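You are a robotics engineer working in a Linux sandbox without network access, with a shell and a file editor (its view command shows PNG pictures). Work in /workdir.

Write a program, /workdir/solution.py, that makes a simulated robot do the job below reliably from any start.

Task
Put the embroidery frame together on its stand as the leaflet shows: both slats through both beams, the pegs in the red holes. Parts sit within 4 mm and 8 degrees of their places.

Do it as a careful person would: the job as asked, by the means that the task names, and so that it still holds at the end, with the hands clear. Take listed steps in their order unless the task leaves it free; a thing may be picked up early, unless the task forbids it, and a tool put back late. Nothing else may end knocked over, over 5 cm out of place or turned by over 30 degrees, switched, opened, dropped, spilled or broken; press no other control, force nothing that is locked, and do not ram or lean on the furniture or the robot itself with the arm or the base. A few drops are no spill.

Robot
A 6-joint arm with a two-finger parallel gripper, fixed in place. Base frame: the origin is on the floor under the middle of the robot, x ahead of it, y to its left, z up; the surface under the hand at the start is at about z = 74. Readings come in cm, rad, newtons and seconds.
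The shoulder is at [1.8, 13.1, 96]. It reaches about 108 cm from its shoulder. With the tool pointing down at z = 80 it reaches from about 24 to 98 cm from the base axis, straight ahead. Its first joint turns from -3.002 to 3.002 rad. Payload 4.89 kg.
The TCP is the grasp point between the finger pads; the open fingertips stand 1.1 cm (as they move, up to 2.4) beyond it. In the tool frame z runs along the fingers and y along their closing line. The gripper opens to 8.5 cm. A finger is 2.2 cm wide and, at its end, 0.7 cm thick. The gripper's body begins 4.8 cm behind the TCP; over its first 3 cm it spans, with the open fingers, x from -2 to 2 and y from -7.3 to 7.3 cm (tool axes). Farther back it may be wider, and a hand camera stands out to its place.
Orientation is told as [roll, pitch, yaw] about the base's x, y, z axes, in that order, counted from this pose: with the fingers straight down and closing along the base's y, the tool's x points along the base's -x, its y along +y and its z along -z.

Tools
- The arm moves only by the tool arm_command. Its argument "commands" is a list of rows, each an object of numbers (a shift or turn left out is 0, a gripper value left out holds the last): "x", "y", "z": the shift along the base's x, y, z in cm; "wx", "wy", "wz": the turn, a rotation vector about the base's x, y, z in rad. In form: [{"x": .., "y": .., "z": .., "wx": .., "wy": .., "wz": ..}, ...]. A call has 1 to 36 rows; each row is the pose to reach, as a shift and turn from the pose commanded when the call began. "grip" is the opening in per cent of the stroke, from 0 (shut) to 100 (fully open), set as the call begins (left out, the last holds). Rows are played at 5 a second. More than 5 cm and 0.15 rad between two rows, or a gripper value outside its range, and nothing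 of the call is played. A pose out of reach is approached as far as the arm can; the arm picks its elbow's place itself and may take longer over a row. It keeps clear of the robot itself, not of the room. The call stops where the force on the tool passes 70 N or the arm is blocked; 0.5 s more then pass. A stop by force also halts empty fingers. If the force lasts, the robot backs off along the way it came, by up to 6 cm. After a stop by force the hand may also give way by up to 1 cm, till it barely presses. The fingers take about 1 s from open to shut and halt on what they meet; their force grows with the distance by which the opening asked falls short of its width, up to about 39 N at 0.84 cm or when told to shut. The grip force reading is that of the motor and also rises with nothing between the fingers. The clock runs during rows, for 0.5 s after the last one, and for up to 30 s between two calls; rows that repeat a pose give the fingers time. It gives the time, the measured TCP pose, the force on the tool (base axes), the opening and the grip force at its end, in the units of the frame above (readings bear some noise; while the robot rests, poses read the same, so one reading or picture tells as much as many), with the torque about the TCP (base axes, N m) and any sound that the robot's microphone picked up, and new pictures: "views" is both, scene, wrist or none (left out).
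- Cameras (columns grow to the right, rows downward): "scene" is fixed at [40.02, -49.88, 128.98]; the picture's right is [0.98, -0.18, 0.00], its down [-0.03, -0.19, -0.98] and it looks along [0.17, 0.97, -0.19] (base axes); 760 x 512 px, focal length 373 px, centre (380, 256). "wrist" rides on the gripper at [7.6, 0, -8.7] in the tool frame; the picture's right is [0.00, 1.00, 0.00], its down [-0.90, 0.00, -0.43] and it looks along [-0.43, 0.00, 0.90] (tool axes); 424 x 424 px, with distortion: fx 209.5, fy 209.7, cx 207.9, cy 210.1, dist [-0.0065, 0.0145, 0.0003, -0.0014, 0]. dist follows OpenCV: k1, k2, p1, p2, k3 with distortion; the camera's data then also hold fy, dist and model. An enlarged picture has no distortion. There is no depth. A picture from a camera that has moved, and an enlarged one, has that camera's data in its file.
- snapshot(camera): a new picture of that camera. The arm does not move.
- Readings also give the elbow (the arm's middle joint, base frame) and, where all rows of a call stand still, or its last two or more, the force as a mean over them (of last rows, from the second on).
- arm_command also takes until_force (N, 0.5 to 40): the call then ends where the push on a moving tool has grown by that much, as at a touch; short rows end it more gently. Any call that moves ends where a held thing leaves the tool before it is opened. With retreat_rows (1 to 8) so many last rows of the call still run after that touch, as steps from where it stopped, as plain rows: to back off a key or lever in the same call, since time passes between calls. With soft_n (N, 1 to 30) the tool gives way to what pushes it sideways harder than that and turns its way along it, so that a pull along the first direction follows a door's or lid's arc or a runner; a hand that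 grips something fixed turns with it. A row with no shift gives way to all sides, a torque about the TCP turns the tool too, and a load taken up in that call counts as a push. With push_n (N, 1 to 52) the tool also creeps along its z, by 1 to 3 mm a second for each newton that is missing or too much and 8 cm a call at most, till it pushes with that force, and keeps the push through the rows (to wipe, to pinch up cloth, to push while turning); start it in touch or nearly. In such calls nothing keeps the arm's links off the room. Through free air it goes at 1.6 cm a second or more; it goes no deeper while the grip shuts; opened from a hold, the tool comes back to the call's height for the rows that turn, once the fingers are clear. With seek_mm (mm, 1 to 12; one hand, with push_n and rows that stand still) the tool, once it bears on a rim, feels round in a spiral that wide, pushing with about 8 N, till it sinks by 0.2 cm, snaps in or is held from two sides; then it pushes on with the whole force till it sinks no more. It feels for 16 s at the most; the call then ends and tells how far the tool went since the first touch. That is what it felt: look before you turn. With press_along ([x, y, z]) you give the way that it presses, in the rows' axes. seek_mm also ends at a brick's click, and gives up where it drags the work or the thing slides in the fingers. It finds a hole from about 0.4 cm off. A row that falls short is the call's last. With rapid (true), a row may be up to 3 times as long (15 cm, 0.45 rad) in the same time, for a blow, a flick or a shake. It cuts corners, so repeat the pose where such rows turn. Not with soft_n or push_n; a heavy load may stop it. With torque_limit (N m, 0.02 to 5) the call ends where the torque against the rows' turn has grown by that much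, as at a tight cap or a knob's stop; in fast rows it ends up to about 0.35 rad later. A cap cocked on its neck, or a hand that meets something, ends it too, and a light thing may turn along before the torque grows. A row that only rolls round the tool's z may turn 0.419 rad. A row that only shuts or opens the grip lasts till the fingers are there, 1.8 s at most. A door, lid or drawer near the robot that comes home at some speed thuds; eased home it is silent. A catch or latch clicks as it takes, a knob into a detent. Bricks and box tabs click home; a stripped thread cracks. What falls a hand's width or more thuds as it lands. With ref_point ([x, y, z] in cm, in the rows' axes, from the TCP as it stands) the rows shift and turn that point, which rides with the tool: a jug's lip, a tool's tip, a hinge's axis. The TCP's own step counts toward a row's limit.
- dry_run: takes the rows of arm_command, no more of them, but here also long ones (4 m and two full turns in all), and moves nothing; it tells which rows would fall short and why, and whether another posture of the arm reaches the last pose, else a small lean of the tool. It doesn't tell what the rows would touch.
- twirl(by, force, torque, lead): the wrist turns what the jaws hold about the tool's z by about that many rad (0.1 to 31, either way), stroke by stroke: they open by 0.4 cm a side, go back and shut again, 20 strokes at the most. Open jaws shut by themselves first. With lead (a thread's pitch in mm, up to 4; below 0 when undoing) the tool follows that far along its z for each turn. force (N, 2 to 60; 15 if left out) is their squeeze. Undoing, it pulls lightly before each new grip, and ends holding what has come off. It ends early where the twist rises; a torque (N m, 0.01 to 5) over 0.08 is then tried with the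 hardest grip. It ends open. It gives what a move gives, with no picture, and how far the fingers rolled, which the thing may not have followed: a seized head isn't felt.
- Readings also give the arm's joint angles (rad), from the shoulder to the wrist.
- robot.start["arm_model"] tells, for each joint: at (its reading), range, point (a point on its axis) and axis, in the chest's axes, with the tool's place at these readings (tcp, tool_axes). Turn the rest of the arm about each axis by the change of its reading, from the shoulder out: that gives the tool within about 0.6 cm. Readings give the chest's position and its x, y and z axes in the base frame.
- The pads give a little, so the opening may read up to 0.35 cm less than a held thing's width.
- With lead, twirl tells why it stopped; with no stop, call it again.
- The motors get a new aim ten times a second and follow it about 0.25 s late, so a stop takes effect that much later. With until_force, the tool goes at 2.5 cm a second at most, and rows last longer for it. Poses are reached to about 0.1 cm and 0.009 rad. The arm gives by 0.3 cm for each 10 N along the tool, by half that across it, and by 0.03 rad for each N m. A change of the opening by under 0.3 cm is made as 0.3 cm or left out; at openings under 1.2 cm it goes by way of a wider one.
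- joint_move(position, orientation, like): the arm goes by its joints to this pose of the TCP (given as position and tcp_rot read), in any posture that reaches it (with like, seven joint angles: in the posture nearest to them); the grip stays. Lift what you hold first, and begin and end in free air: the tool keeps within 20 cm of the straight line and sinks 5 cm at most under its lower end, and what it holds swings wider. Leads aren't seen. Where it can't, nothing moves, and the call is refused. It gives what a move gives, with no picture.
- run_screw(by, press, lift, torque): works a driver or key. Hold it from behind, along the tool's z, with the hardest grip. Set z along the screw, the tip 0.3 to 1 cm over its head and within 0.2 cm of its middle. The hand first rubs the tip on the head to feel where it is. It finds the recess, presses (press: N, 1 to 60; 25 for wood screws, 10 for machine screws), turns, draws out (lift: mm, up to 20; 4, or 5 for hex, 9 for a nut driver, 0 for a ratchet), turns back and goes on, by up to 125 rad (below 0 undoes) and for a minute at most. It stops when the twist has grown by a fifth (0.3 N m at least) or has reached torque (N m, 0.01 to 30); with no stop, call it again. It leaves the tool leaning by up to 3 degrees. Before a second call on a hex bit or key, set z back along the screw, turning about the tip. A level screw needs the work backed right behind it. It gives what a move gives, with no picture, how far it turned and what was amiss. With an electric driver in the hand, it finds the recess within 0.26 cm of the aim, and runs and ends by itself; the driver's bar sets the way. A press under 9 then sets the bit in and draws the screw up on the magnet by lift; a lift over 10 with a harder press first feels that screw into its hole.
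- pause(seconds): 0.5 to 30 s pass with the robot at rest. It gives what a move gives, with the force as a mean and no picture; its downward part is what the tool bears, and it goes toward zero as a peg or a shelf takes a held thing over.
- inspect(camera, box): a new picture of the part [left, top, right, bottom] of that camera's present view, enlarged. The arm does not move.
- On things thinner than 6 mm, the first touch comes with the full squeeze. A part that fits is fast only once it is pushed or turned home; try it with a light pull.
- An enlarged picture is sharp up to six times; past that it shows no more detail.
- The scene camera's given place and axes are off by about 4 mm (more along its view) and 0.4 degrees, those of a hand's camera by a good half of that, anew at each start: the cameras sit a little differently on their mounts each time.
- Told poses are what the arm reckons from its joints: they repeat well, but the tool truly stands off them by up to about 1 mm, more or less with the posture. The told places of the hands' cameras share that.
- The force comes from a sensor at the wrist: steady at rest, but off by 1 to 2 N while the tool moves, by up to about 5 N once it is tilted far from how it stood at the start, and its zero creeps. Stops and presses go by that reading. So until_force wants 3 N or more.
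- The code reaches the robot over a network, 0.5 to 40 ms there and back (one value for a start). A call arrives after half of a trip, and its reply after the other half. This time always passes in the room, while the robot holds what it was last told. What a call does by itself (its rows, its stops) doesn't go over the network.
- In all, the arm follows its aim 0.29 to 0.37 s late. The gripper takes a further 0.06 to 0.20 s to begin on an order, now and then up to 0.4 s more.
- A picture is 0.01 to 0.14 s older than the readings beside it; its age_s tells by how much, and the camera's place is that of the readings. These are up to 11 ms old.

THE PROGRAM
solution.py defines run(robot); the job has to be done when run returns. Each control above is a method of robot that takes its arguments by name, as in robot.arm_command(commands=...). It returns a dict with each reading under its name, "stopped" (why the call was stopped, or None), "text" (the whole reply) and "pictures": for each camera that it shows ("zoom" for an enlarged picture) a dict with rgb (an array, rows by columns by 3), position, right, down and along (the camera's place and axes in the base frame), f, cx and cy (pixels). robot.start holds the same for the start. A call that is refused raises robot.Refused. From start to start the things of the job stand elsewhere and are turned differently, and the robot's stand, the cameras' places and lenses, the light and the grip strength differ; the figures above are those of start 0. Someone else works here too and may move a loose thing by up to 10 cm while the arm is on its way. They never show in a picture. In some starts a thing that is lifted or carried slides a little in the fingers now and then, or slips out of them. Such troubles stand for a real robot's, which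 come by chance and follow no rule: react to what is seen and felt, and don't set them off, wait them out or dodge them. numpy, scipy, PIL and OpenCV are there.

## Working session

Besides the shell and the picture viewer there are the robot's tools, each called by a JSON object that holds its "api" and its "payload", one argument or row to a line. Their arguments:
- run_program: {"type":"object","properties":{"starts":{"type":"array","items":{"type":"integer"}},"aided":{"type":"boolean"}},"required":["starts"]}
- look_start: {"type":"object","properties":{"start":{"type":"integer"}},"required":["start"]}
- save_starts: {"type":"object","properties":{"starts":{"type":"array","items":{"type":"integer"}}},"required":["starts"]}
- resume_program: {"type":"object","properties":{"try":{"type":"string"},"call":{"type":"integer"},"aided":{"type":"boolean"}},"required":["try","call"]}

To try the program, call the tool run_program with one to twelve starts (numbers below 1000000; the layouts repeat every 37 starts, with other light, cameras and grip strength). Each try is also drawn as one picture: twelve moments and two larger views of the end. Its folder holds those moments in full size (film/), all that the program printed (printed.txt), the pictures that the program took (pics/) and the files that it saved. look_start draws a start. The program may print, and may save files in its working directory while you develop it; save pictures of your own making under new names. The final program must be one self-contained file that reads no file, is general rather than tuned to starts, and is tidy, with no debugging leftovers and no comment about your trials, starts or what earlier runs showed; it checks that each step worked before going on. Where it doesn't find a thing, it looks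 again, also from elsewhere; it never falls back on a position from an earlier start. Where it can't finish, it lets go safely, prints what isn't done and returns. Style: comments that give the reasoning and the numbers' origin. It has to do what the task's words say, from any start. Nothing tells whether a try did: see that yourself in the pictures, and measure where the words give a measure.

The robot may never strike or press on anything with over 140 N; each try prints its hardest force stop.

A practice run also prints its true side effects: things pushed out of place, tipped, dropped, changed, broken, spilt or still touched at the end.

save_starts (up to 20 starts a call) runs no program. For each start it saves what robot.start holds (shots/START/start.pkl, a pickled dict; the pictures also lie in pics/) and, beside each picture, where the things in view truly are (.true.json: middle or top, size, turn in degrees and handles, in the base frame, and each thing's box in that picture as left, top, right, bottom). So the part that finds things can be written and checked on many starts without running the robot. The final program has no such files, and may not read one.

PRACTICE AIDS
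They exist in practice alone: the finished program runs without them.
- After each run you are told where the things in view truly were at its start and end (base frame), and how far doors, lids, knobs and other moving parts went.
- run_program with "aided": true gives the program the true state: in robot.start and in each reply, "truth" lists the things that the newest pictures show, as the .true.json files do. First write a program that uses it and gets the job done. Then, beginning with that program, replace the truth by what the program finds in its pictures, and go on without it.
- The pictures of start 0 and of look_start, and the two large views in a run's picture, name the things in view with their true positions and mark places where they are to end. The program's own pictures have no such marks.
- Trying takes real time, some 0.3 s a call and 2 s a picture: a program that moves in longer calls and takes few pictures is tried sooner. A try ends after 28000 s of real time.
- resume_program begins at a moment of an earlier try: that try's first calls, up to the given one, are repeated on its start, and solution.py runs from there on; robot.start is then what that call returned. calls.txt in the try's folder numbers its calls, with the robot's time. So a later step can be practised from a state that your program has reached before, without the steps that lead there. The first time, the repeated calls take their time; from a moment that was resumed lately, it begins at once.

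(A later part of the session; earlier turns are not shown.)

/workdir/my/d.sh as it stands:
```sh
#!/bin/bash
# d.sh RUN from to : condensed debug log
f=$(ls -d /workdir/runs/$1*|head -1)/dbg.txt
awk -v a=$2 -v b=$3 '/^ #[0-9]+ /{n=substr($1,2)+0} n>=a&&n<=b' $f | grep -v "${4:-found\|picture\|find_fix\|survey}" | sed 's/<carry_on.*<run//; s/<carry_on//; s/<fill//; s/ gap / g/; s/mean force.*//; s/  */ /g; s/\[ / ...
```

{"api": "run_program", "payload": {
  "starts": [21,35,2,58,95,39,76,40,41,42,44,45]
}}

```text
start 21: the program ran to its end; ended at 679 s after 266 calls; force stops 0; side effects: none; picture: runs/022_start21/film.png
truly, at the start (base frame, cm): frame stand middle [48.6, 49.4, 76.6], turned -39.0 degrees; frame beam middle [30.9, 60.9, 75.6], turned -51.0 degrees; frame beam middle [30.4, 69.4, 75.6], turned -45.0 degrees; frame slat middle [71.0, 24.2, 76.3], turned -65.0 degrees; frame slat middle [78.3, 27.5, 76.3], turned -65.0 degrees; frame peg middle [16.5, 81.0, 74.7], turned -121.0 degrees; frame peg middle [33.3, 79.8, 74.7], turned -42.0 degrees; frame peg middle [29.2, 85.7, 76.7], turned 104.0 degrees; frame peg middle [28.6, 73.1, 74.7], turned -43.0 degrees
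truly, at the end (base frame, cm): frame stand middle [48.6, 49.3, 76.6], turned -39.0 degrees; frame beam middle [55.1, 43.9, 79.6], turned -39.0 degrees; frame beam middle [42.0, 54.7, 79.6], turned 140.0 degrees; frame slat middle [43.6, 43.0, 79.5], turned 141.0 degrees; frame slat middle [53.7, 55.4, 79.5], turned -39.0 degrees; frame peg middle [38.8, 46.9, 80.6], turned -158.0 degrees; frame peg middle [58.5, 51.6, 80.6], turned 38.0 degrees; frame peg middle [49.0, 59.4, 80.6], turned 136.0 degrees; frame peg middle [48.3, 39.1, 80.6], turned 52.0 degrees; frame leaflet middle [73.8, 67.7, 87.3], turned -52.0 degrees; slat rest middle [74.6, 25.9, 74.9], turned -65.0 degrees
#191 Looking again, for the peg is not where it was.
#266 The frame is put together.

start 35: the program ran to its end; ended at 630 s after 253 calls; force stops 0; side effects: none; picture: runs/022_start35/film.png
truly, at the start (base frame, cm): frame stand middle [62.4, 48.3, 76.6], turned 137.0 degrees; frame beam middle [58.2, 68.6, 75.6], turned 131.0 degrees; frame beam middle [45.0, 69.6, 75.6], turned 127.0 degrees; frame slat middle [79.0, 19.0, 76.3], turned -56.0 degrees; frame slat middle [85.6, 23.5, 76.3], turned -56.0 degrees; frame peg middle [26.9, 68.1, 74.7], turned 20.0 degrees; frame peg middle [69.1, 81.9, 74.7], turned 158.0 degrees; frame peg middle [44.5, 56.7, 74.7], turned -168.0 degrees; slat rest middle [82.3, 21.2, 74.9], turned -56.0 degrees
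truly, at the end (base frame, cm): frame stand middle [62.4, 48.3, 76.6], turned 137.0 degrees; frame beam middle [68.6, 42.5, 79.6], turned -43.0 degrees; frame beam middle [56.2, 54.0, 79.6], turned -43.0 degrees; frame slat middle [56.9, 42.4, 79.5], turned 137.0 degrees; frame slat middle [67.9, 54.1, 79.5], turned -43.0 degrees; frame peg middle [61.4, 38.3, 80.6], turned 48.0 degrees; frame peg middle [63.4, 58.3, 80.6], turned -107.0 degrees; frame peg middle [72.4, 49.9, 80.6], turned 16.0 degrees; frame peg middle [52.4, 46.6, 80.6], turned -107.0 degrees; slat rest middle [82.3, 21.2, 74.9], turned -56.0 degrees; frame leaflet middle [95.4, 68.5, 87.3], turned -48.0 degrees
#253 The frame is put together.

start 2: the program ran to its end; ended at 578 s after 249 calls; force stops 0; side effects: none; picture: runs/022_start2/film.png
truly, at the start (base frame, cm): frame stand middle [58.0, 59.1, 76.6], turned -39.0 degrees; frame beam middle [44.6, 69.5, 75.6], turned -45.0 degrees; frame beam middle [37.7, 69.3, 75.6], turned -46.0 degrees; frame slat middle [75.6, 26.2, 76.3], turned -29.0 degrees; frame slat middle [79.5, 33.2, 76.3], turned -29.0 degrees; frame peg middle [25.6, 66.6, 74.7], turned 100.0 degrees; frame peg middle [29.4, 92.4, 74.7], turned -174.0 degrees; frame peg middle [23.4, 85.5, 74.7], turned 20.0 degrees; frame peg middle [32.8, 72.5, 74.7], turned 41.0 degrees
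truly, at the end (base frame, cm): frame stand middle [58.0, 59.1, 76.6], turned -39.0 degrees; frame beam middle [51.5, 64.6, 79.6], turned -40.0 degrees; frame beam middle [64.5, 53.7, 79.6], turned 141.0 degrees; frame slat middle [52.9, 53.0, 79.5], turned 140.0 degrees; frame slat middle [63.1, 65.3, 79.5], turned -40.0 degrees; frame peg middle [57.6, 49.0, 80.6], turned 48.0 degrees; frame peg middle [58.3, 69.3, 80.6], turned 46.0 degrees; frame peg middle [67.8, 61.3, 80.6], turned 49.0 degrees; frame peg middle [48.1, 57.0, 80.6], turned -159.0 degrees; frame leaflet middle [89.3, 72.5, 87.3], turned -36.0 degrees; slat rest middle [77.5, 29.7, 74.9], turned -29.0 degrees
#213 Looking again, for the peg slipped out of the fingers.
#249 The frame is put together.

start 58: the program ran to its end; ended at 678 s after 259 calls; force stops 0; side effects: none; picture: runs/022_start58/film.png
truly, at the start (base frame, cm): frame stand middle [48.6, 49.4, 76.6], turned -39.0 degrees; frame beam middle [30.9, 60.9, 75.6], turned -51.0 degrees; frame beam middle [30.4, 69.4, 75.6], turned -45.0 degrees; frame slat middle [71.0, 24.2, 76.3], turned -65.0 degrees; frame slat middle [78.3, 27.5, 76.3], turned -65.0 degrees; frame peg middle [16.5, 81.0, 74.7], turned -121.0 degrees; frame peg middle [33.3, 79.8, 74.7], turned -42.0 degrees; frame peg middle [29.2, 85.7, 76.7], turned 104.0 degrees; frame peg middle [28.6, 73.1, 74.7], turned -43.0 degrees; slat rest middle [74.6, 25.9, 74.9], turned -65.0 degrees
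truly, at the end (base frame, cm): frame stand middle [48.6, 49.4, 76.6], turned -39.0 degrees; frame beam middle [55.2, 44.0, 79.6], turned -40.0 degrees; frame beam middle [42.1, 54.7, 79.6], turned 140.0 degrees; frame slat middle [43.5, 43.2, 79.5], turned 141.0 degrees; frame slat middle [53.7, 55.5, 79.5], turned -39.0 degrees; frame peg middle [38.7, 47.1, 80.6], turned -119.0 degrees; frame peg middle [58.5, 51.6, 80.6], turned 32.0 degrees; frame peg middle [48.9, 59.4, 80.6], turned 155.0 degrees; frame peg middle [48.2, 39.3, 80.6], turned 44.0 degrees; frame leaflet middle [73.8, 67.7, 87.3], turned -52.0 degrees; slat rest middle [74.6, 25.9, 74.9], turned -65.0 degrees
#190 Looking again, for the peg slipped out of the fingers.
#259 The frame is put together.

start 95: the program ran to its end; ended at 707 s after 279 calls; force stops 0; side effects: none; picture: runs/022_start95/film.png
truly, at the start (base frame, cm): frame stand middle [48.7, 49.3, 76.6], turned -39.0 degrees; frame beam middle [31.0, 60.9, 75.6], turned -51.0 degrees; frame beam middle [30.5, 69.4, 75.6], turned -45.0 degrees; frame slat middle [71.0, 24.2, 76.3], turned -65.0 degrees; frame slat middle [78.3, 27.5, 76.3], turned -65.0 degrees; frame peg middle [16.5, 81.0, 74.7], turned -121.0 degrees; frame peg middle [33.3, 79.8, 74.7], turned -42.0 degrees; frame peg middle [29.2, 85.6, 76.7], turned 104.0 degrees; frame peg middle [28.6, 73.1, 74.7], turned -43.0 degrees; peg block middle [24.5, 76.8, 75.0], turned -45.0 degrees
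truly, at the end (base frame, cm): frame stand middle [48.6, 49.4, 76.6], turned -40.0 degrees; frame beam middle [55.1, 44.0, 79.6], turned -40.0 degrees; frame beam middle [42.0, 54.7, 79.6], turned 140.0 degrees; frame slat middle [43.5, 43.1, 79.5], turned 141.0 degrees; frame slat middle [53.7, 55.5, 79.5], turned -39.0 degrees; frame peg middle [48.3, 39.3, 80.6], turned 61.0 degrees; frame peg middle [48.9, 59.4, 80.6], turned -166.0 degrees; frame peg middle [38.7, 47.0, 80.6], turned 170.0 degrees; frame peg middle [58.4, 51.6, 80.6], turned 13.0 degrees; frame leaflet middle [73.9, 67.6, 87.3], turned -52.0 degrees; slat rest middle [74.7, 25.8, 74.9], turned -65.0 degrees
#142 Looking again, for the peg slipped out of the fingers.
#279 The frame is put together.

start 39: the program ran to its end; ended at 793 s after 345 calls; force stops 0; side effects: none; picture: runs/022_start39/film.png
truly, at the start (base frame, cm): frame stand middle [58.0, 59.1, 76.6], turned -39.0 degrees; frame beam middle [44.6, 69.5, 75.6], turned -45.0 degrees; frame beam middle [37.7, 69.3, 75.6], turned -46.0 degrees; frame slat middle [75.6, 26.2, 76.3], turned -29.0 degrees; frame slat middle [79.5, 33.2, 76.3], turned -29.0 degrees; frame peg middle [25.6, 66.6, 74.7], turned 100.0 degrees; frame peg middle [29.4, 92.4, 74.7], turned -174.0 degrees; frame peg middle [23.4, 85.5, 74.7], turned 20.0 degrees; frame peg middle [32.8, 72.5, 74.7], turned 41.0 degrees
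truly, at the end (base frame, cm): frame stand middle [58.0, 59.1, 76.6], turned -39.0 degrees; frame beam middle [51.4, 64.4, 79.6], turned -40.0 degrees; frame beam middle [64.7, 53.7, 79.6], turned 140.0 degrees; frame slat middle [52.8, 53.0, 79.5], turned 141.0 degrees; frame slat middle [63.2, 65.2, 79.5], turned -39.0 degrees; frame peg middle [57.6, 49.1, 80.6], turned 51.0 degrees; frame peg middle [58.4, 69.0, 80.6], turned -94.0 degrees; frame peg middle [48.1, 56.9, 80.6], turned -140.0 degrees; frame peg middle [68.0, 61.3, 80.6], turned 48.0 degrees; frame leaflet middle [89.3, 72.5, 87.3], turned -36.0 degrees; slat rest middle [77.5, 29.7, 74.9], turned -29.0 degrees
#269 Looking again, for the peg does not go into its hole.
#292 Looking again, for a slat does not sit in its place.
#345 The frame is put together.

start 76: the program ran to its end; ended at 552 s after 219 calls; force stops 0; side effects: none; picture: runs/022_start76/film.png
truly, at the start (base frame, cm): frame stand middle [58.0, 59.1, 76.6], turned -39.0 degrees; frame beam middle [44.6, 69.5, 75.6], turned -45.0 degrees; frame beam middle [37.6, 69.3, 75.6], turned -46.0 degrees; frame slat middle [75.6, 26.2, 76.3], turned -29.0 degrees; frame slat middle [79.4, 33.2, 76.3], turned -29.0 degrees; frame peg middle [25.5, 66.6, 74.7], turned 100.0 degrees; frame peg middle [29.4, 92.5, 74.7], turned -174.0 degrees; frame peg middle [23.4, 85.5, 74.7], turned 20.0 degrees; frame peg middle [32.8, 72.5, 74.7], turned 41.0 degrees
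truly, at the end (base frame, cm): frame stand middle [58.0, 59.1, 76.6], turned -39.0 degrees; frame beam middle [51.4, 64.4, 79.6], turned -39.0 degrees; frame beam middle [64.6, 53.8, 79.6], turned 141.0 degrees; frame slat middle [52.9, 52.9, 79.5], turned 141.0 degrees; frame slat middle [63.0, 65.3, 79.5], turned -39.0 degrees; frame peg middle [57.7, 49.0, 80.6], turned 52.0 degrees; frame peg middle [58.2, 69.2, 80.6], turned -153.0 degrees; frame peg middle [67.9, 61.4, 80.6], turned 52.0 degrees; frame peg middle [48.0, 56.8, 80.6], turned -156.0 degrees; frame leaflet middle [89.3, 72.6, 87.3], turned -36.0 degrees; slat rest middle [77.5, 29.7, 74.9], turned -29.0 degrees
#219 The frame is put together.

start 40: the program ran to its end; ended at 604 s after 242 calls; force stops 0; side effects: none; picture: runs/022_start40/film.png
truly, at the start (base frame, cm): frame stand middle [57.5, 33.1, 76.6], turned -46.0 degrees; frame beam middle [38.8, 48.4, 75.6], turned -47.0 degrees; frame beam middle [36.7, 56.6, 75.6], turned -38.0 degrees; frame slat middle [70.3, 5.5, 76.3], turned -59.0 degrees; frame slat middle [77.1, 9.7, 76.3], turned -59.0 degrees; frame peg middle [66.8, 66.0, 74.7], turned 144.0 degrees; frame peg middle [56.3, 59.4, 74.7], turned -122.0 degrees; frame peg middle [25.5, 66.2, 74.7], turned 124.0 degrees; frame peg middle [43.3, 43.1, 74.7], turned -50.0 degrees; slat rest middle [73.7, 7.6, 74.9], turned -59.0 degrees
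truly, at the end (base frame, cm): frame stand middle [57.4, 33.1, 76.6], turned -46.0 degrees; frame beam middle [63.3, 27.1, 79.6], turned 134.0 degrees; frame beam middle [51.6, 39.3, 79.6], turned 134.0 degrees; frame slat middle [51.7, 27.6, 79.5], turned 134.0 degrees; frame slat middle [63.1, 38.8, 79.5], turned -46.0 degrees; frame peg middle [58.9, 43.3, 80.6], turned -172.0 degrees; frame peg middle [56.0, 23.1, 80.6], turned 44.0 degrees; frame peg middle [67.4, 34.3, 80.6], turned 39.0 degrees; frame peg middle [47.4, 32.1, 80.6], turned -109.0 degrees; slat rest middle [73.7, 7.6, 74.9], turned -59.0 degrees; frame leaflet middle [93.0, 54.0, 87.3], turned -40.0 degrees
#242 The frame is put together.

start 41: the program ran to its end; ended at 697 s after 283 calls; force stops 0; side effects: none; picture: runs/022_start41/film.png
truly, at the start (base frame, cm): frame stand middle [59.1, 44.9, 76.6], turned 144.0 degrees; frame beam middle [48.7, 78.2, 75.6], turned 46.0 degrees; frame beam middle [38.7, 64.7, 75.6], turned -46.0 degrees; frame slat middle [82.7, 20.6, 76.3], turned -52.0 degrees; frame slat middle [88.9, 25.6, 76.3], turned -52.0 degrees; frame peg middle [23.4, 75.2, 74.7], turned 123.0 degrees; frame peg middle [18.1, 62.4, 74.7], turned 140.0 degrees; frame peg middle [42.4, 55.3, 74.7], turned 4.0 degrees; frame peg middle [37.2, 69.2, 74.7], turned -34.0 degrees
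truly, at the end (base frame, cm): frame stand middle [59.2, 44.9, 76.6], turned 144.0 degrees; frame beam middle [52.3, 49.8, 79.6], turned -36.0 degrees; frame beam middle [66.0, 39.7, 79.6], turned 144.0 degrees; frame slat middle [63.9, 51.3, 79.5], turned -36.0 degrees; frame slat middle [54.5, 38.2, 79.5], turned -36.0 degrees; frame peg middle [68.9, 47.7, 80.6], turned 34.0 degrees; frame peg middle [59.5, 34.5, 80.6], turned -3.0 degrees; frame peg middle [49.5, 41.8, 80.6], turned -149.0 degrees; frame peg middle [58.9, 55.0, 80.6], turned -102.0 degrees; frame leaflet middle [76.4, 74.4, 87.3], turned -38.0 degrees; slat rest middle [85.8, 23.1, 74.9], turned -52.0 degrees
#137 Looking again, for the peg is not where it was.
#283 The frame is put together.

start 42: the program ran to its end; ended at 588 s after 227 calls; force stops 0; side effects: none; picture: runs/022_start42/film.png
truly, at the start (base frame, cm): frame stand middle [58.1, 55.0, 76.6], turned -41.0 degrees; frame beam middle [43.2, 66.5, 75.6], turned -46.0 degrees; frame beam middle [40.4, 71.4, 75.6], turned -43.0 degrees; frame slat middle [77.0, 21.9, 76.3], turned -42.0 degrees; frame slat middle [82.3, 27.8, 76.3], turned -42.0 degrees; frame peg middle [47.8, 90.0, 74.7], turned -55.0 degrees; frame peg middle [21.7, 79.3, 74.7], turned 136.0 degrees; frame peg middle [56.9, 77.2, 74.7], turned -70.0 degrees; frame peg middle [35.4, 76.2, 74.7], turned 17.0 degrees; peg block middle [31.0, 82.1, 75.0], turned -41.0 degrees
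truly, at the end (base frame, cm): frame stand middle [58.0, 55.1, 76.6], turned -42.0 degrees; frame beam middle [51.7, 60.7, 79.6], turned -42.0 degrees; frame beam middle [64.5, 49.5, 79.6], turned 138.0 degrees; frame slat middle [52.8, 49.1, 79.5], turned 139.0 degrees; frame slat middle [63.4, 61.1, 79.5], turned -41.0 degrees; frame peg middle [48.2, 53.2, 80.6], turned -131.0 degrees; frame peg middle [68.0, 57.1, 80.6], turned -143.0 degrees; frame peg middle [58.7, 65.2, 80.6], turned -154.0 degrees; frame peg middle [57.4, 45.0, 80.6], turned 49.0 degrees; frame leaflet middle [89.8, 78.3, 87.3], turned -39.0 degrees; slat rest middle [79.6, 24.9, 74.9], turned -42.0 degrees
#227 The frame is put together.

start 44: the program ran to its end; ended at 902 s after 386 calls; force stops 0; side effects: none; picture: runs/022_start44/film.png
truly, at the start (base frame, cm): frame stand middle [67.6, 52.0, 76.6], turned -42.0 degrees; frame beam middle [50.6, 63.4, 75.6], turned -45.0 degrees; frame beam middle [53.9, 78.0, 75.6], turned -41.0 degrees; frame slat middle [91.2, 34.3, 76.3], turned -70.0 degrees; frame slat middle [98.7, 37.1, 76.3], turned -70.0 degrees; frame peg middle [37.4, 61.7, 74.7], turned -127.0 degrees; frame peg middle [26.3, 68.5, 74.7], turned -122.0 degrees; frame peg middle [62.3, 72.9, 74.7], turned -172.0 degrees; frame peg middle [50.5, 56.7, 74.7], turned 149.0 degrees
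truly, at the end (base frame, cm): frame stand middle [67.2, 52.2, 76.6], turned -40.0 degrees; frame beam middle [73.8, 46.9, 79.6], turned 140.0 degrees; frame beam middle [60.7, 57.7, 79.6], turned -40.0 degrees; frame slat middle [62.0, 46.3, 79.5], turned 141.0 degrees; frame slat middle [72.3, 58.5, 79.5], turned 141.0 degrees; frame peg middle [66.8, 42.4, 80.6], turned 49.0 degrees; frame peg middle [57.3, 50.2, 80.6], turned -129.0 degrees; frame peg middle [77.1, 54.7, 80.6], turned 62.0 degrees; frame peg middle [67.5, 62.4, 80.6], turned -126.0 degrees; slat rest middle [95.0, 35.7, 74.9], turned -70.0 degrees; frame leaflet middle [94.7, 78.6, 87.3], turned -40.0 degrees
#131 Looking again, for the peg slipped out of the fingers.
#157 Looking again, for the peg slipped out of the fingers.
#183 Looking again, for the slat slipped out of the fingers.
#199 Looking again, for no slat is to be had.
#386 The frame is put together.

start 45: the program ran to its end; ended at 625 s after 246 calls; force stops 0; side effects: none; picture: runs/022_start45/film.png
truly, at the start (base frame, cm): frame stand middle [48.4, 41.2, 76.6], turned -44.0 degrees; frame beam middle [31.2, 55.1, 75.6], turned 138.0 degrees; frame beam middle [30.5, 62.3, 75.6], turned -45.0 degrees; frame slat middle [60.1, 11.5, 76.3], turned -45.0 degrees; frame slat middle [65.8, 17.1, 76.3], turned -45.0 degrees; frame peg middle [27.4, 65.9, 74.7], turned -19.0 degrees; frame peg middle [26.5, 79.6, 74.7], turned 161.0 degrees; frame peg middle [9.1, 60.6, 74.7], turned -99.0 degrees; frame peg middle [21.6, 60.1, 74.7], turned -16.0 degrees; slat rest middle [62.9, 14.3, 74.9], turned -45.0 degrees
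truly, at the end (base frame, cm): frame stand middle [48.4, 41.2, 76.6], turned -44.0 degrees; frame beam middle [54.6, 35.3, 79.6], turned -45.0 degrees; frame beam middle [42.4, 47.1, 79.6], turned -44.0 degrees; frame slat middle [42.9, 35.5, 79.5], turned 136.0 degrees; frame slat middle [54.1, 46.9, 79.5], turned 136.0 degrees; frame peg middle [38.4, 39.8, 80.6], turned -148.0 degrees; frame peg middle [49.6, 51.3, 80.6], turned -147.0 degrees; frame peg middle [47.3, 31.2, 80.6], turned 45.0 degrees; frame peg middle [58.5, 42.6, 80.6], turned 29.0 degrees; frame leaflet middle [79.6, 59.5, 87.3], turned -28.0 degrees; slat rest middle [62.9, 14.3, 74.9], turned -45.0 degrees
#246 The frame is put together.
```

```bash
cd /workdir; my/d.sh 022_start39 232 300 | cut -c1-170
```

```text
 #232 t584 bring<set_peg<advance r26 [59.63, 68.21, 84.54] g1.41 F[-0.1, 0.8, 0.3] row 11: TOUCH
 fit pin_to_hole slat q0.91 [62.56 65.61 79.55] y140.68 t[0. 0] moved [0.42 0.04 0 ] [0. 0 0]
 #234 t586 set_peg<advance r4 [59.65, 68.18, 85.53] g1.41 F[1.0, 0.4, -1.3] 
 fit measure peg q0.98 [58.11 69.29 82.42] y-144.72 t[-89.5 -0.48] moved [0 0 0] [0. 0 -0.52]
 #236 t588 bring<set_peg<advance r3 [59.22, 68.43, 85.22] g1.41 F[1.7, -1.2, -0.4] 
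 #237 t590 bring<set_peg<advance r26 [59.27, 68.46, 84.59] g1.41 F[2.0, -1.3, -0.1] row 10: TOUCH
 fit pin_to_hole slat q0.96 [62.47 65.69 79.55] y140.68 t[0. 0] moved [0.55 0.05 0 ] [0. 0 0]
 #239 t592 set_peg<advance r3 [59.13, 68.57, 85.49] g1.41 F[0.7, -1.3, -1.9] 
 fit measure peg q0.82 [57.59 69.67 82.33] y-131.12 t[-89.61 -0.39] moved [0.05 -0.03 0 ] [0 0 -0.3]
 #241 t593 bring<set_peg<advance r2 [59.01, 68.56, 85.28] g1.41 F[2.3, -2.1, 0.2] 
 #242 t595 bring<set_peg<advance r26 [59.02, 68.59, 84.62] g1.41 F[1.7, -2.5, -0.8] row 11: TOUCH
 fit pin_to_hole slat q0.98 [62.46 65.68 79.55] y140.68 t[0. 0] moved [0.56 0.05 0 ] [0. 0 0]
 #244 t597 set_peg<advance r3 [58.9, 68.74, 85.58] g1.41 F[0.2, -0.5, -2.0] 
 fit measure peg q1.00 [57.36 69.85 82.44] y-158.23 t[-89.85 -0.13] moved [-0.02 0 0 ] [0 0 0.17]
 #246 t598 bring<set_peg<advance r2 [58.97, 68.5, 85.16] g1.41 F[0.9, -0.3, -2.1] 
 #247 t600 bring<set_peg<advance r26 [59.0, 68.51, 84.61] g1.41 F[-0.2, 0.1, 0.2] row 10: TOUCH
 fit pin_to_hole slat q1.00 [62.44 65.62 79.55] y140.68 t[0. 0] moved [0.53 0.11 0 ] [0. 0 0]
 #249 t602 set_peg<advance r3 [58.93, 68.55, 85.53] g1.41 F[0.5, -0.1, -1.8] 
 fit measure peg q0.78 [57.39 69.66 82.4 ] y66.91 t[-89.74 0.25] moved [0 0 0] [0 0 0.38]
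 #251 t603 bring<set_peg<advance r2 [59.09, 68.7, 85.1] g1.41 F[0.4, -0.7, -0.8] 
 #252 t606 bring<set_peg<advance r26 [59.16, 68.71, 84.59] g1.41 F[0.6, -0.1, 0.2] row 11: TOUCH
 fit pin_to_hole slat q1.00 [62.51 65.69 79.55] y140.68 t[0. 0] moved [0.52 0.02 0 ] [0. 0 0]
 #254 t607 set_peg<advance r3 [59.14, 68.68, 85.55] g1.41 F[0.5, 0.0, -1.1] 
 fit measure peg q0.58 [57.59 69.77 82.37] y-131.37 t[-89.53 -0.47] moved [0.05 0 0. ] [0 0 -0.24]
 #256 t608 bring<set_peg<advance r2 [58.93, 68.57, 85.19] g1.41 F[0.7, -1.0, -1.0] 
 #257 t610 bring<set_peg<advance r26 [58.98, 68.52, 84.63] g1.41 F[0.4, 0.3, -0.2] row 9: TOUCH
 fit pin_to_hole slat q0.95 [62.4 65.61 79.55] y140.68 t[0. 0] moved [0.56 0.14 0 ] [0. 0 0]
 #259 t612 set_peg<advance r3 [58.93, 68.59, 85.58] g1.41 F[0.4, -0.2, -1.9] 
 fit measure peg q0.78 [57.37 69.67 82.45] y-132.26 t[-89.66 -0.34] moved [-0.05 0 0 ] [0 0 0.13]
 #261 t613 bring<set_peg<advance r2 [59.11, 68.57, 85.16] g1.41 F[0.2, -0.6, -1.0] 
 #262 t615 bring<set_peg<advance r26 [59.1, 68.59, 84.72] g1.41 F[-0.1, 0.5, 0.5] row 9: TOUCH
 fit pin_to_hole slat q1.00 [62.44 65.59 79.55] y140.68 t[0. 0] moved [0.51 0.14 0 ] [0. 0 0]
 #264 t617 set_peg<advance r3 [59.1, 68.58, 85.53] g1.41 F[-0.7, -0.4, -1.7] 
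 fit measure peg q0.65 [57.54 69.66 82.16] y-130.25 t[-89.08 -0.92] moved [0.24 0 0 ] [0. 0 -0.58]
 #266 t618 bring<set_peg<advance r2 [59.18, 68.49, 85.42] g1.41 F[-0.1, -0.2, -1.1] 
 #267 t620 bring<set_peg<advance r26 [59.17, 68.5, 84.74] g1.41 F[0.0, 1.1, -0.3] row 11: TOUCH
 fit pin_to_hole slat q0.92 [62.48 65.6 79.55] y140.68 t[0. 0] moved [0.48 0.11 0 ] [0. 0 0]
 #269 t622 set_peg<advance r4 [59.19, 68.44, 85.75] g1.41 F[0.5, 0.1, -1.1] 
>>>> Looking again, for the peg does not go into its hole.
 #270 t624 rise<let_go r9 [59.17, 68.44, 89.43] g1.41 F[0.4, -0.2, -0.9] 
 #271 t630 travel<lay_by<let_go r25 [35.28, 75.77, 87.08] g1.41 F[1.5, -0.3, 0.6] 
 #272 t635 bring<lay_by<let_go r21 [35.26, 75.77, 77.41] g1.41 F[2.3, 0.5, 0.0] 
 #273 t637 bring<lay_by<let_go r11 [35.26, 75.8, 76.9] g1.41 F[2.3, 0.0, 1.1] row 8: TOUCH
 #274 t638 release<lay_by<let_go r2 [35.26, 75.8, 76.9] g2.44 F[2.2, -0.4, 0.0] 
 #275 t639 let_go r2 [35.26, 75.8, 76.9] g2.44 F[2.3, -0.1, 0.3] 
 #276 t644 rise<let_go r20 [35.2, 75.79, 86.02] g2.44 F[1.4, 0.4, -0.4] 
 #287 t670 travel<look<check_frame r13 [56.72, 57.58, 102.88] g8.51 F[0.8, 0.3, -0.2] 
 fit check_frame stand q0.59 [58. 58.99 74. ] y50.60 t[0. 0] moved [-0.01 -0.06 0 ] [0 0 -0.02]
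 #289 t674 travel<look<check_frame r15 [63.96, 55.78, 102.14] g8.51 F[-0.1, 0.6, 0.1] 
 fit check_frame stand q0.66 [57.88 59.11 74. ] y50.65 t[0. 0] moved [0.01 0.17 0 ] [0 0 0.05]
 fit review beam q0.81 [64.56 53.75 79.82] y50.41 t[0.09 -0.33] moved [0.1 -0.12 0.27] [-0.33 -0.09 -0.23]
 fit review beam q0.84 [64.52 53.74 79.55] y50.60 t[0. 0] moved [0.07 -0.09 0 ] [0 0 -0.05]
 fit review beam q0.81 [51.38 64.44 79.77] y50.51 t[0.22 -0.57] moved [0.01 -0.05 0.22] [-0.57 -0.22 -0.14]
 fit review beam q0.90 [51.3 64.48 79.55] y50.63 t[0. 0] moved [-0.02 0.04 0 ] [0 0 -0.02]
 fit review slat q0.93 [52.72 52.97 79.64] y140.87 t[-0.35 4.41] moved [0.12 -0.06 0.09] [4.41 0.35 -0.08]
 fit review slat q0.92 [52.75 52.96 79.55] y140.82 t[0 0] moved [0.09 -0.07 0 ] [0. 0 -0.12]
 fit review slat q0.98 [62.69 65.47 79.56] y141.03 t[-0.06 -0.45] moved [0.34 0.15 0.01] [-0.45 0.06 0.09]
 #291 t681 travel<look<check_frame r28 [49.8, 59.74, 101.65] g8.51 F[-0.1, 0.1, 0.2] 
 fit check_frame stand q0.65 [57.98 59. 74. ] y50.68 t[0. 0] moved [-0.02 -0.15 0 ] [0 0 0.03]
 fit review beam q0.89 [64.54 53.74 79.71] y50.48 t[-0.34 -0.38] moved [0.08 0.04 0.16] [-0.38 0.34 -0.2 ]
 fit review beam q0.72 [64.59 53.69 79.55] y50.52 t[0. 0] moved [0.08 -0.02 0 ] [0. 0 -0.16]
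 fit review beam q0.88 [51.34 64.46 79.69] y50.66 t[-0.1 -0.01] moved [0.02 0.15 0.14] [-0.01 0.1 -0.02]
 fit review beam q0.92 [51.33 64.46 79.55] y50.61 t[0. 0] moved [0.01 0.16 0 ] [0 0 -0.07]
 fit review slat q0.92 [52.75 52.95 79.62] y140.84 t[-0.1 4.76] moved [0.13 -0.06 0.07] [4.76 0.09 -0.09]
 fit review slat q0.91 [52.76 52.96 79.55] y140.83 t[0 0] moved [0.12 -0.07 0 ] [0. 0 -0.1]
 fit review slat q0.99 [62.72 65.45 79.53] y141.10 t[0.15 -0.02] moved [0.37 0.15 -0.02] [-0.02 -0.15 0.17]
>>>> Looking again, for a slat does not sit in its place.
```

View /workdir/runs/022_start39/film.png

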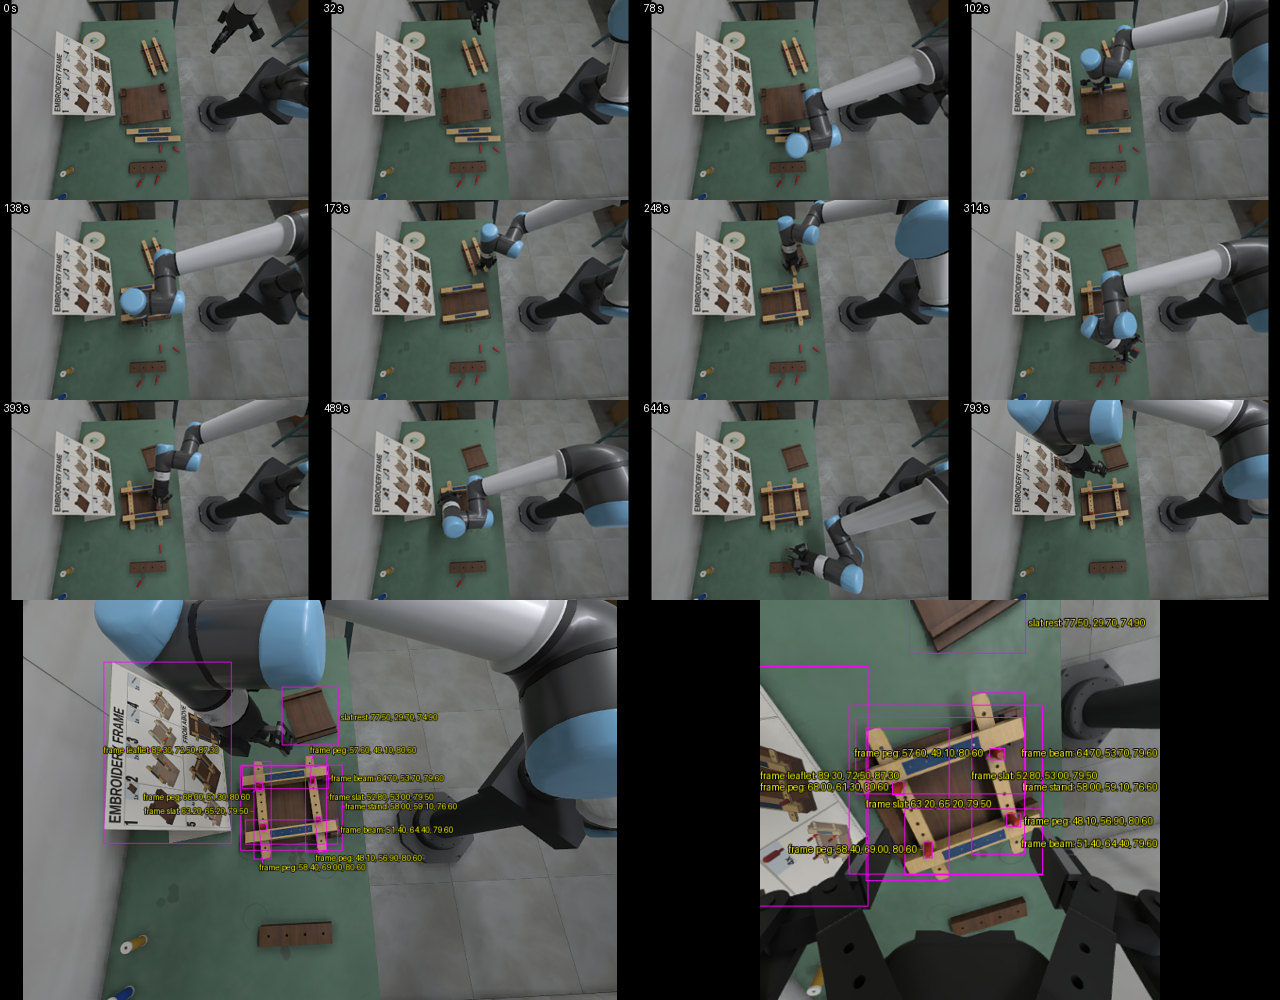

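```bash
cd /workdir; my/d.sh 022_start39 216 232 | cut -c1-170; cd my; cat v.py | head -40; python v.py 022_start39 3 raw 228 230 233 238 243 248
```

```text
 #216 t538 bring<lay_by<fetch r21 [17.42, 81.57, 77.57] g1.41 F[0.0, 0.7, -0.1] 
 #217 t540 bring<lay_by<fetch r11 [17.42, 81.56, 76.83] g1.41 F[0.5, 1.3, 1.2] row 9: TOUCH
 #218 t542 release<lay_by<fetch r2 [17.41, 81.56, 76.84] g2.44 F[0.1, 1.3, 0.5] 
 #219 t547 rise<travel<look r20 [17.41, 81.61, 85.85] g2.44 F[0.1, 0.9, -0.9] 
 #220 t553 travel<look<scan r25 [18.24, 80.15, 89.59] g8.51 F[-0.3, 0.2, -0.2] 
 fit look_closely peg q1.00 [18.69 83.38 74.7 ] y46.54 t[0 0] moved [0. 0 0] [0 0 -0.01]
== take peg at [18.69 83.38 74.7 ] y46.54 t[0 0] cost 1.1 along -2.0 fingers [0.77 0 -0.64] g3.0 goal [58.12 69.3 79.95] y-35.47 t[-90. 0]
 #222 t560 travel<take<advance r31 [16.59, 81.23, 85.98] g8.51 F[1.6, 0.5, -0.2] 
 fit measure peg q0.99 [18.75 83.29 74.7 ] y46.75 t[0 0] moved [-0.03 -0.11 0 ] [0. 0 0.21]
 #224 t565 take<advance r20 [16.68, 81.15, 76.6] g3.04 F[0.6, -0.6, 0.1] 
 fit measure peg q1.00 [18.76 83.3 74.7 ] y46.88 t[0 0] moved [0.01 0 0 ] [0. 0 0.14]
 #226 t567 close_on<take<advance r2 [16.68, 81.15, 76.59] g1.41 F[1.0, -0.5, 0.3] 
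 in hand off [-0.05 -0.02 -0.01] [0 -0.21 0.5 ]
 #227 t572 rise<travel<set_peg r23 [16.66, 81.1, 87.06] g1.41 F[1.5, -0.8, -0.8] 
 #228 t578 travel<set_peg<advance r27 [59.59, 68.18, 89.04] g1.41 F[-0.3, 0.3, -0.9] 
 #229 t581 bring<set_peg<advance r9 [59.57, 68.19, 85.43] g1.41 F[0.3, 0.0, -1.0] 
 fit measure peg q0.99 [58.04 69.32 82.32] y67.46 t[-89.55 0.44] moved [0.13 -0.03 0 ] [0. 0 0.55]
 #231 t582 bring<set_peg<advance r2 [59.64, 68.24, 85.16] g1.41 F[0.2, -0.2, -1.2] 
 #232 t584 bring<set_peg<advance r26 [59.63, 68.21, 84.54] g1.41 F[-0.1, 0.8, 0.3] row 11: TOUCH
# v.py RUN cols [lab] calls...   show logged pictures with the fitted things
from dev import *
L=load(sys.argv[1]); args=sys.argv[3:]; lab='lab' in args; raw='raw' in args; args=[a for a in args if a not in('lab','raw')]
def want(r):
    for a in args:
        if a[0].isdigit():
            lo,hi=(a.split('-')*2)[:2] if '-' not in a else a.split('-')
            if int(lo)<=r['n']<=int(hi): return True
        elif a in r['where']: return True
    return not args
ims=[];names=[]
for r in L:
    if not want(r): continue
    th=things_of(r); fitted=[]
    for n,b,p,q,w in r['fits']:
        if w.startswith('best_of') or n not in SH: continue
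        t=next((t for t in th if t.shape.name==n and np.allclose(t.pose,b,atol=1e-6)),None) or next((t for t in th if t.shape.name==n and distance(t.pose,p)<1.5),None)
        if t is None: t=Thing(SH[n],p); th.append(t)
        t.pose=p
        if t not in fitted: fitted.append(t)
    v=mkview(r,things=th); ims.append(np.clip(v.rgb*1.3,0,255).astype(np.uint8) if raw else draw(v,fitted)); names.append('%d %s'%(r['n'],r['where']))
    if lab: ims.append(draw(v,[],lab=True)); names.append('')
show(ims,names,int(sys.argv[2]))
```

View /workdir/my/s.png

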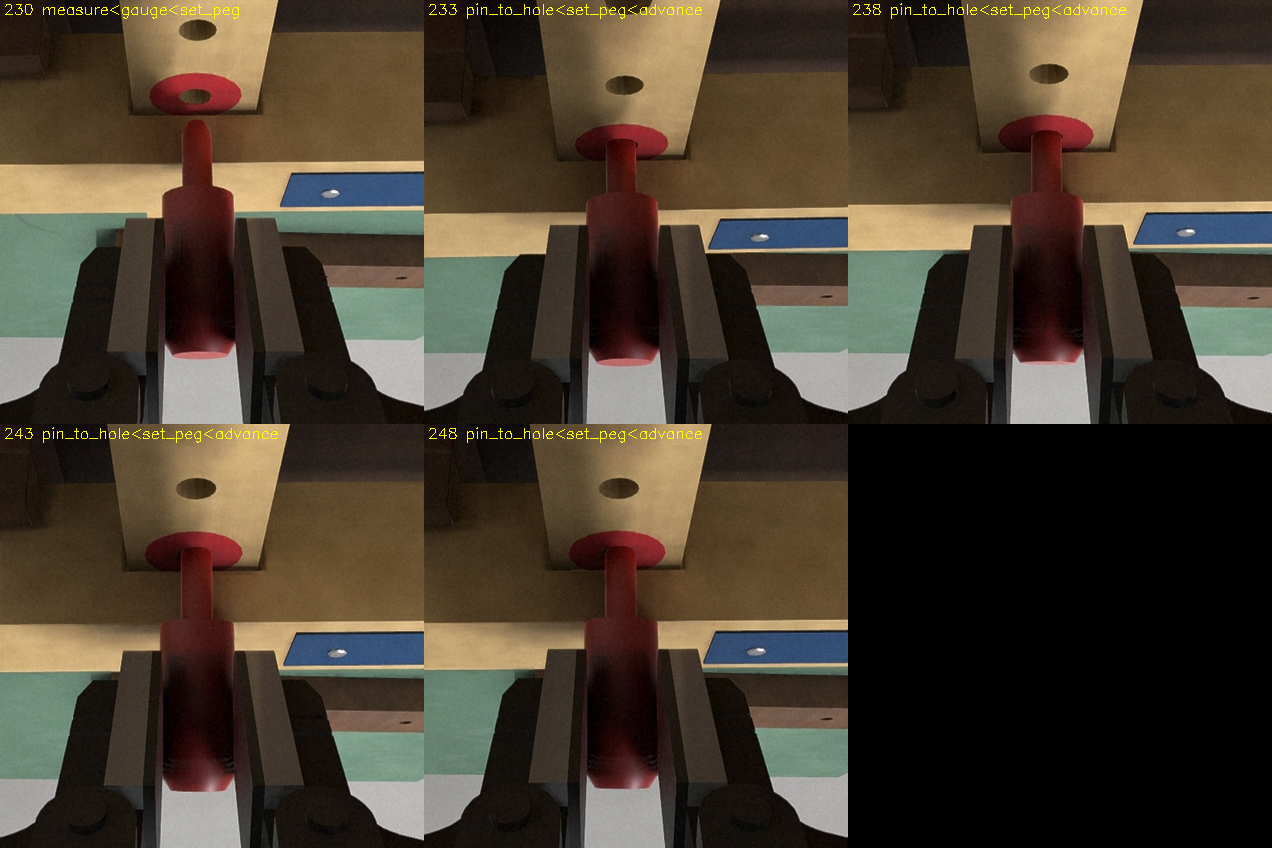

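```bash
cd /workdir; my/d.sh 022_start39 120 345 | grep -n "review slat\|review beam\|set_peg<advance r26\|== take\|>>>>\|thread_slat" | cut -c1-150 | awk 'NR%1==0' | grep -v "q.* t\[0. 0\]\|t\[0 0\] moved.*beam" | head -70
```

```text
1: #120 t281 bring<enter_slot<thread_slat r2 [46.68, 78.65, 81.3] g2.60 F[-1.9, 0.4, 2.0] 
2: #121 t284 bring<enter_slot<thread_slat r12 [48.66, 77.08, 81.35] g2.60 F[-1.3, 0.4, 2.3] 
4: #123 t288 bring<thread_slat<advance r14 [53.62, 73.06, 81.41] g2.60 F[0.3, -0.1, -0.7] 
6: #125 t289 bring<thread_slat<advance r2 [53.61, 73.07, 81.42] g2.60 F[0.1, -0.5, -0.7] 
13: fit review beam q0.76 [64.6 53.76 79.77] y50.39 t[-0.15 -0.36] moved [0.1 -0.09 0.22] [-0.36 0.15 -0.2 ]
15: fit review beam q0.91 [51.47 64.39 79.65] y50.62 t[0.04 -0.66] moved [-0.04 -0.1 0.1 ] [-0.66 -0.03 0.04]
17: fit review slat q0.94 [52.85 52.95 79.52] y140.98 t[-0.24 -0.3 ] moved [0.09 -0.08 -0.03] [-0.3 0.24 -0.03]
18: fit review slat q0.94 [52.86 52.94 79.55] y140.97 t[0 0] moved [0.07 -0.08 0 ] [0 0 -0.04]
19: fit review slat q0.98 [63.06 65.41 79.44] y141.04 t[0.11 -0.81] moved [0.12 0.01 -0.11] [-0.81 -0.11 0.03]
20: fit review slat q0.97 [63.05 65.37 79.55] y141.05 t[0 0] moved [0.1 0.05 0 ] [0 0 0.04]
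27:== take peg at [24.76 66.46 74.7 ] y-169.60 t[0. 0] cost 1.1 along -2.0 fingers [0.77 0 -0.64] g3.0 goal [57.68 49.04 79.95] y-38.39 t[-90. 0]
39: #144 t340 bring<set_peg<advance r26 [56.12, 50.23, 83.08] g1.41 F[1.7, 0.7, 1.6] row 23: TOUCH
46: fit review beam q0.90 [64.57 53.75 79.75] y50.43 t[-0.01 -0.38] moved [0.09 -0.09 0.2 ] [-0.38 0.01 -0.22]
48: fit review beam q0.95 [51.45 64.38 79.66] y50.65 t[-0.04 -0.67] moved [0 -0.1 0.11] [-0.67 0.04 0.01]
50: fit review slat q0.93 [52.77 52.98 79.66] y140.89 t[-0.46 2.09] moved [0.16 -0.07 0.11] [2.09 0.46 -0.02]
51: fit review slat q0.93 [52.78 52.98 79.55] y140.83 t[0 0] moved [0.15 -0.07 0 ] [0. 0 -0.06]
52: fit review slat q0.99 [63.01 65.33 79.64] y140.85 t[-0.38 -0.75] moved [0.08 0.1 0.09] [-0.75 0.38 -0.04]
53: fit review slat q0.99 [63.02 65.36 79.55] y140.96 t[0 0] moved [0.09 0.07 0 ] [0 0 0.06]
61:== take peg at [23.07 86.21 74.7 ] y110.40 t[0 0] cost 4.5 along -2.0 fingers [0.68 0 -0.73] g3.0 goal [47.97 56.89 79.95] y-50.11 t[-90. 0]
74: #164 t398 bring<set_peg<advance r26 [49.23, 55.38, 83.0] g1.41 F[0.6, -1.2, -0.3] row 22: TOUCH
81: fit review beam q0.77 [64.57 53.72 79.78] y50.44 t[-0.11 -0.38] moved [0.08 -0.09 0.23] [-0.38 0.11 -0.17]
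83: fit review beam q0.88 [51.46 64.36 79.67] y50.59 t[0.12 -0.74] moved [-0.03 -0.11 0.12] [-0.74 -0.12 -0.02]
85: fit review slat q0.95 [52.81 52.91 79.49] y140.88 t[-0.13 0.26] moved [0.11 -0.06 -0.06] [0.26 0.13 -0.09]
86: fit review slat q0.94 [52.83 52.9 79.55] y140.88 t[0 0] moved [0.08 -0.07 0 ] [0. 0 -0.09]
87: fit review slat q0.98 [63.04 65.41 79.4 ] y141.07 t[0.19 -0.78] moved [0.12 -0.01 -0.15] [-0.78 -0.19 0.1 ]
88: fit review slat q0.97 [63.03 65.36 79.55] y141.05 t[0 0] moved [0.1 0.03 0 ] [0 0 0.08]
97:== take peg at [32.26 73.01 74.7 ] y131.32 t[0 0] cost 0.0 along -1.5 fingers [0. 0 -1.] g3.0 goal [29.49 68.06 74.7 ] y-37.91 t[0. 0]
115:== take peg at [29.36 67.77 74.7 ] y-38.60 t[0 0] cost 1.8 along -2.0 fingers [0.68 0 -0.73] g3.0 goal [67.85 61.46 79.95] y-28.65 t[-90. 0]
127: #200 t495 bring<set_peg<advance r26 [65.95, 62.23, 83.0] g1.41 F[1.4, 0.8, 2.3] row 22: TOUCH
134: fit review beam q0.89 [64.57 53.74 79.67] y50.40 t[-0.17 -0.39] moved [0.08 -0.09 0.12] [-0.39 0.17 -0.19]
136: fit review beam q0.92 [51.43 64.41 79.56] y50.65 t[-0.09 -0.8 ] moved [-0.01 -0.06 0.01] [-0.8 0.09 0.06]
138: fit review slat q0.89 [52.81 52.95 79.55] y140.86 t[-0.43 0.23] moved [0.11 -0.07 0 ] [0.23 0.43 -0.05]
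139: fit review slat q0.89 [52.83 52.93 79.55] y140.82 t[0 0] moved [0.07 -0.07 0 ] [0. 0 -0.08]
140: fit review slat q0.99 [62.93 65.41 79.47] y140.63 t[-0.12 -0.42] moved [0.21 0.08 -0.08] [-0.42 0.12 -0.28]
141: fit review slat q0.99 [62.92 65.37 79.55] y140.68 t[0 0] moved [0.19 0.11 0 ] [0 0 -0.22]
151:== take peg at [29.46 91.82 74.7 ] y-84.09 t[0. 0] cost 1.2 along -2.5 fingers [-0.34 0 -0.94] g3.0 goal [18.75 83.03 74.7 ] y46.89 t[0. 0]
166:== take peg at [18.69 83.38 74.7 ] y46.54 t[0 0] cost 1.1 along -2.0 fingers [0.77 0 -0.64] g3.0 goal [58.12 69.3 79.95] y-35.47 t[-90. 0]
178: #232 t584 bring<set_peg<advance r26 [59.63, 68.21, 84.54] g1.41 F[-0.1, 0.8, 0.3] row 11: TOUCH
183: #237 t590 bring<set_peg<advance r26 [59.27, 68.46, 84.59] g1.41 F[2.0, -1.3, -0.1] row 10: TOUCH
188: #242 t595 bring<set_peg<advance r26 [59.02, 68.59, 84.62] g1.41 F[1.7, -2.5, -0.8] row 11: TOUCH
193: #247 t600 bring<set_peg<advance r26 [59.0, 68.51, 84.61] g1.41 F[-0.2, 0.1, 0.2] row 10: TOUCH
198: #252 t606 bring<set_peg<advance r26 [59.16, 68.71, 84.59] g1.41 F[0.6, -0.1, 0.2] row 11: TOUCH
203: #257 t610 bring<set_peg<advance r26 [58.98, 68.52, 84.63] g1.41 F[0.4, 0.3, -0.2] row 9: TOUCH
208: #262 t615 bring<set_peg<advance r26 [59.1, 68.59, 84.72] g1.41 F[-0.1, 0.5, 0.5] row 9: TOUCH
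213: #267 t620 bring<set_peg<advance r26 [59.17, 68.5, 84.74] g1.41 F[0.0, 1.1, -0.3] row 11: TOUCH
216:>>>> Looking again, for the peg does not go into its hole.
228: fit review beam q0.81 [64.56 53.75 79.82] y50.41 t[0.09 -0.33] moved [0.1 -0.12 0.27] [-0.33 -0.09 -0.23]
230: fit review beam q0.81 [51.38 64.44 79.77] y50.51 t[0.22 -0.57] moved [0.01 -0.05 0.22] [-0.57 -0.22 -0.14]
232: fit review slat q0.93 [52.72 52.97 79.64] y140.87 t[-0.35 4.41] moved [0.12 -0.06 0.09] [4.41 0.35 -0.08]
233: fit review slat q0.92 [52.75 52.96 79.55] y140.82 t[0 0] moved [0.09 -0.07 0 ] [0. 0 -0.12]
234: fit review slat q0.98 [62.69 65.47 79.56] y141.03 t[-0.06 -0.45] moved [0.34 0.15 0.01] [-0.45 0.06 0.09]
237: fit review beam q0.89 [64.54 53.74 79.71] y50.48 t[-0.34 -0.38] moved [0.08 0.04 0.16] [-0.38 0.34 -0.2 ]
239: fit review beam q0.88 [51.34 64.46 79.69] y50.66 t[-0.1 -0.01] moved [0.02 0.15 0.14] [-0.01 0.1 -0.02]
241: fit review slat q0.92 [52.75 52.95 79.62] y140.84 t[-0.1 4.76] moved [0.13 -0.06 0.07] [4.76 0.09 -0.09]
242: fit review slat q0.91 [52.76 52.96 79.55] y140.83 t[0 0] moved [0.12 -0.07 0 ] [0. 0 -0.1]
243: fit review slat q0.99 [62.72 65.45 79.53] y141.10 t[0.15 -0.02] moved [0.37 0.15 -0.02] [-0.02 -0.15 0.17]
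244:>>>> Looking again, for a slat does not sit in its place.
249: fit review beam q0.83 [64.59 53.74 79.79] y50.40 t[-0.06 -0.36] moved [0.09 -0.1 0.24] [-0.36 0.06 -0.24]
250: fit review beam q0.87 [64.57 53.73 79.55] y50.63 t[0 0] moved [0.07 -0.09 0 ] [0 0 -0.01]
251: fit review beam q0.90 [51.37 64.45 79.66] y50.61 t[0.02 -0.65] moved [-0.01 0.02 0.11] [-0.65 -0.02 -0.02]
253: fit review slat q0.93 [52.74 52.97 79.58] y140.89 t[-0.36 4.78] moved [0.13 -0.05 0.03] [4.78 0.36 -0.06]
254: fit review slat q0.91 [52.78 52.95 79.55] y140.83 t[0 0] moved [0.1 -0.07 0 ] [0. 0 -0.1]
255: fit review slat q0.98 [62.73 65.48 79.51] y141.00 t[-0.08 -0.57] moved [0.35 0.13 -0.04] [-0.57 0.08 0.07]
261:== take slat at [62.76 65.48 79.6 ] y-38.96 t[0.14 -0.02] cost 1.7 along -12.4 fingers [0. 0 -1.] g4.2 goal [63.09 65.37 79.55] y-39.06 t[0. 0]
268: #318 t728 bring<thread_slat<advance r3 [53.39, 73.15, 81.05] g2.60 F[-2.5, 0.2, 2.2] 
270: #320 t729 bring<thread_slat<advance r2 [53.48, 73.05, 81.04] g2.60 F[-0.7, 0.2, -0.2] 
277: fit review beam q0.86 [64.57 53.72 79.77] y50.44 t[-0.05 -0.37] moved [0.11 -0.1 0.22] [-0.37 0.05 -0.19]
279: fit review beam q0.88 [51.34 64.36 79.67] y50.54 t[0.11 -0.76] moved [-0.06 -0.01 0.12] [-0.76 -0.11 -0.09]
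281: fit review slat q0.90 [52.72 52.92 79.57] y141.07 t[-0.28 5.12] moved [0.13 -0.06 0.02] [5.12 0.28 -0.08]
282: fit review slat q0.92 [52.75 52.91 79.55] y141.03 t[0 0] moved [0.1 -0.08 0 ] [0. 0 -0.11]
```

```bash
cd /workdir; cat my/pegs.py; cd my; python pegs.py 020 021 022 2>&1 | cut -c1-200 | tail -60
```

```text
import sys,glob,re,numpy as np
for f in sorted(sum((glob.glob(f'/workdir/runs/{r}*/dbg.txt') for r in sys.argv[1:]),[])):
    out=[]
    for blk in open(f).read().split('== take ')[1:]:
        if not blk.startswith('peg') or 'bring<set_peg' not in blk: continue
        fx=float(re.search(r'fingers \[ *(\S+)',blk)[1]); al=re.search(r'along (\S+)',blk)[1]
        n=blk.count('fit pin_to_hole'); head=len(re.findall(r't\d+ set_peg<advance r1[0-9]',blk))
        out.append('%.0f%s:%d%s'%(np.degrees(np.arcsin(fx)),'' if al=='-2.0' else 'r',n,'h'*head))
    print(f.split('/')[-2],' '.join(out))
020_start10 50:0 50:0 50:0 50:0
020_start11 50:0 43:0 50:0 50:0
020_start12 50:0 50:0 50:0 50:0
020_start14 50:0 50:0 50:0 50:0
020_start15 
020_start17 50:0 43:0 50:0 50:0
020_start18 50:0 50:0 50:0 43:1
020_start2 
020_start4 43:0 50:0 50:0 43:0
020_start5 50:0 50:0 50:0 43:0
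020_start7 50:0 50:0 50:0 50:0
020_start9 50:0 43:0 43:1 50:0
021_start15 50:0 43:1 43:0 36:0
021_start19 50:0 50:0 43:0 50:0
021_start2 
021_start21 50:0 50:0 43:0
021_start23 50:0 43:0 50:0 50:0
021_start24 50:0 43:0 50:0 50:0
021_start25 50:0 50:0 50:0 43:0
021_start26 50:0 43:0 50:0 43:0
021_start30 50:0 50:0 50:0 43:1
021_start31 50:0 50:0 43:0 36:0
021_start32 50:0 50:0 50:0 50:0
021_start33 43:0 43:0 50:0 50:0
022_start2 50:0 36:0 43:0 43:0
022_start21 50:0 36:0 50:0 50:0
022_start35 50:0 50:0 43:0 50:0
022_start39 50:0 43:0 43:0 50:8 50:0
022_start40 50:0 50:0 43:0 43:0
022_start41 43:0 50:0 50:1 50:0
022_start42 50:0 50:0 50:0 43:0
022_start44 50:0 50:0 43:0 50:0
022_start45 50:0 43:0 50:0 43:0
022_start58 50:0 50:0 36:0 50:0
022_start76 50:0 36:0 43:0 50:0
022_start95 50:0 50:0 43:0 43:0
```

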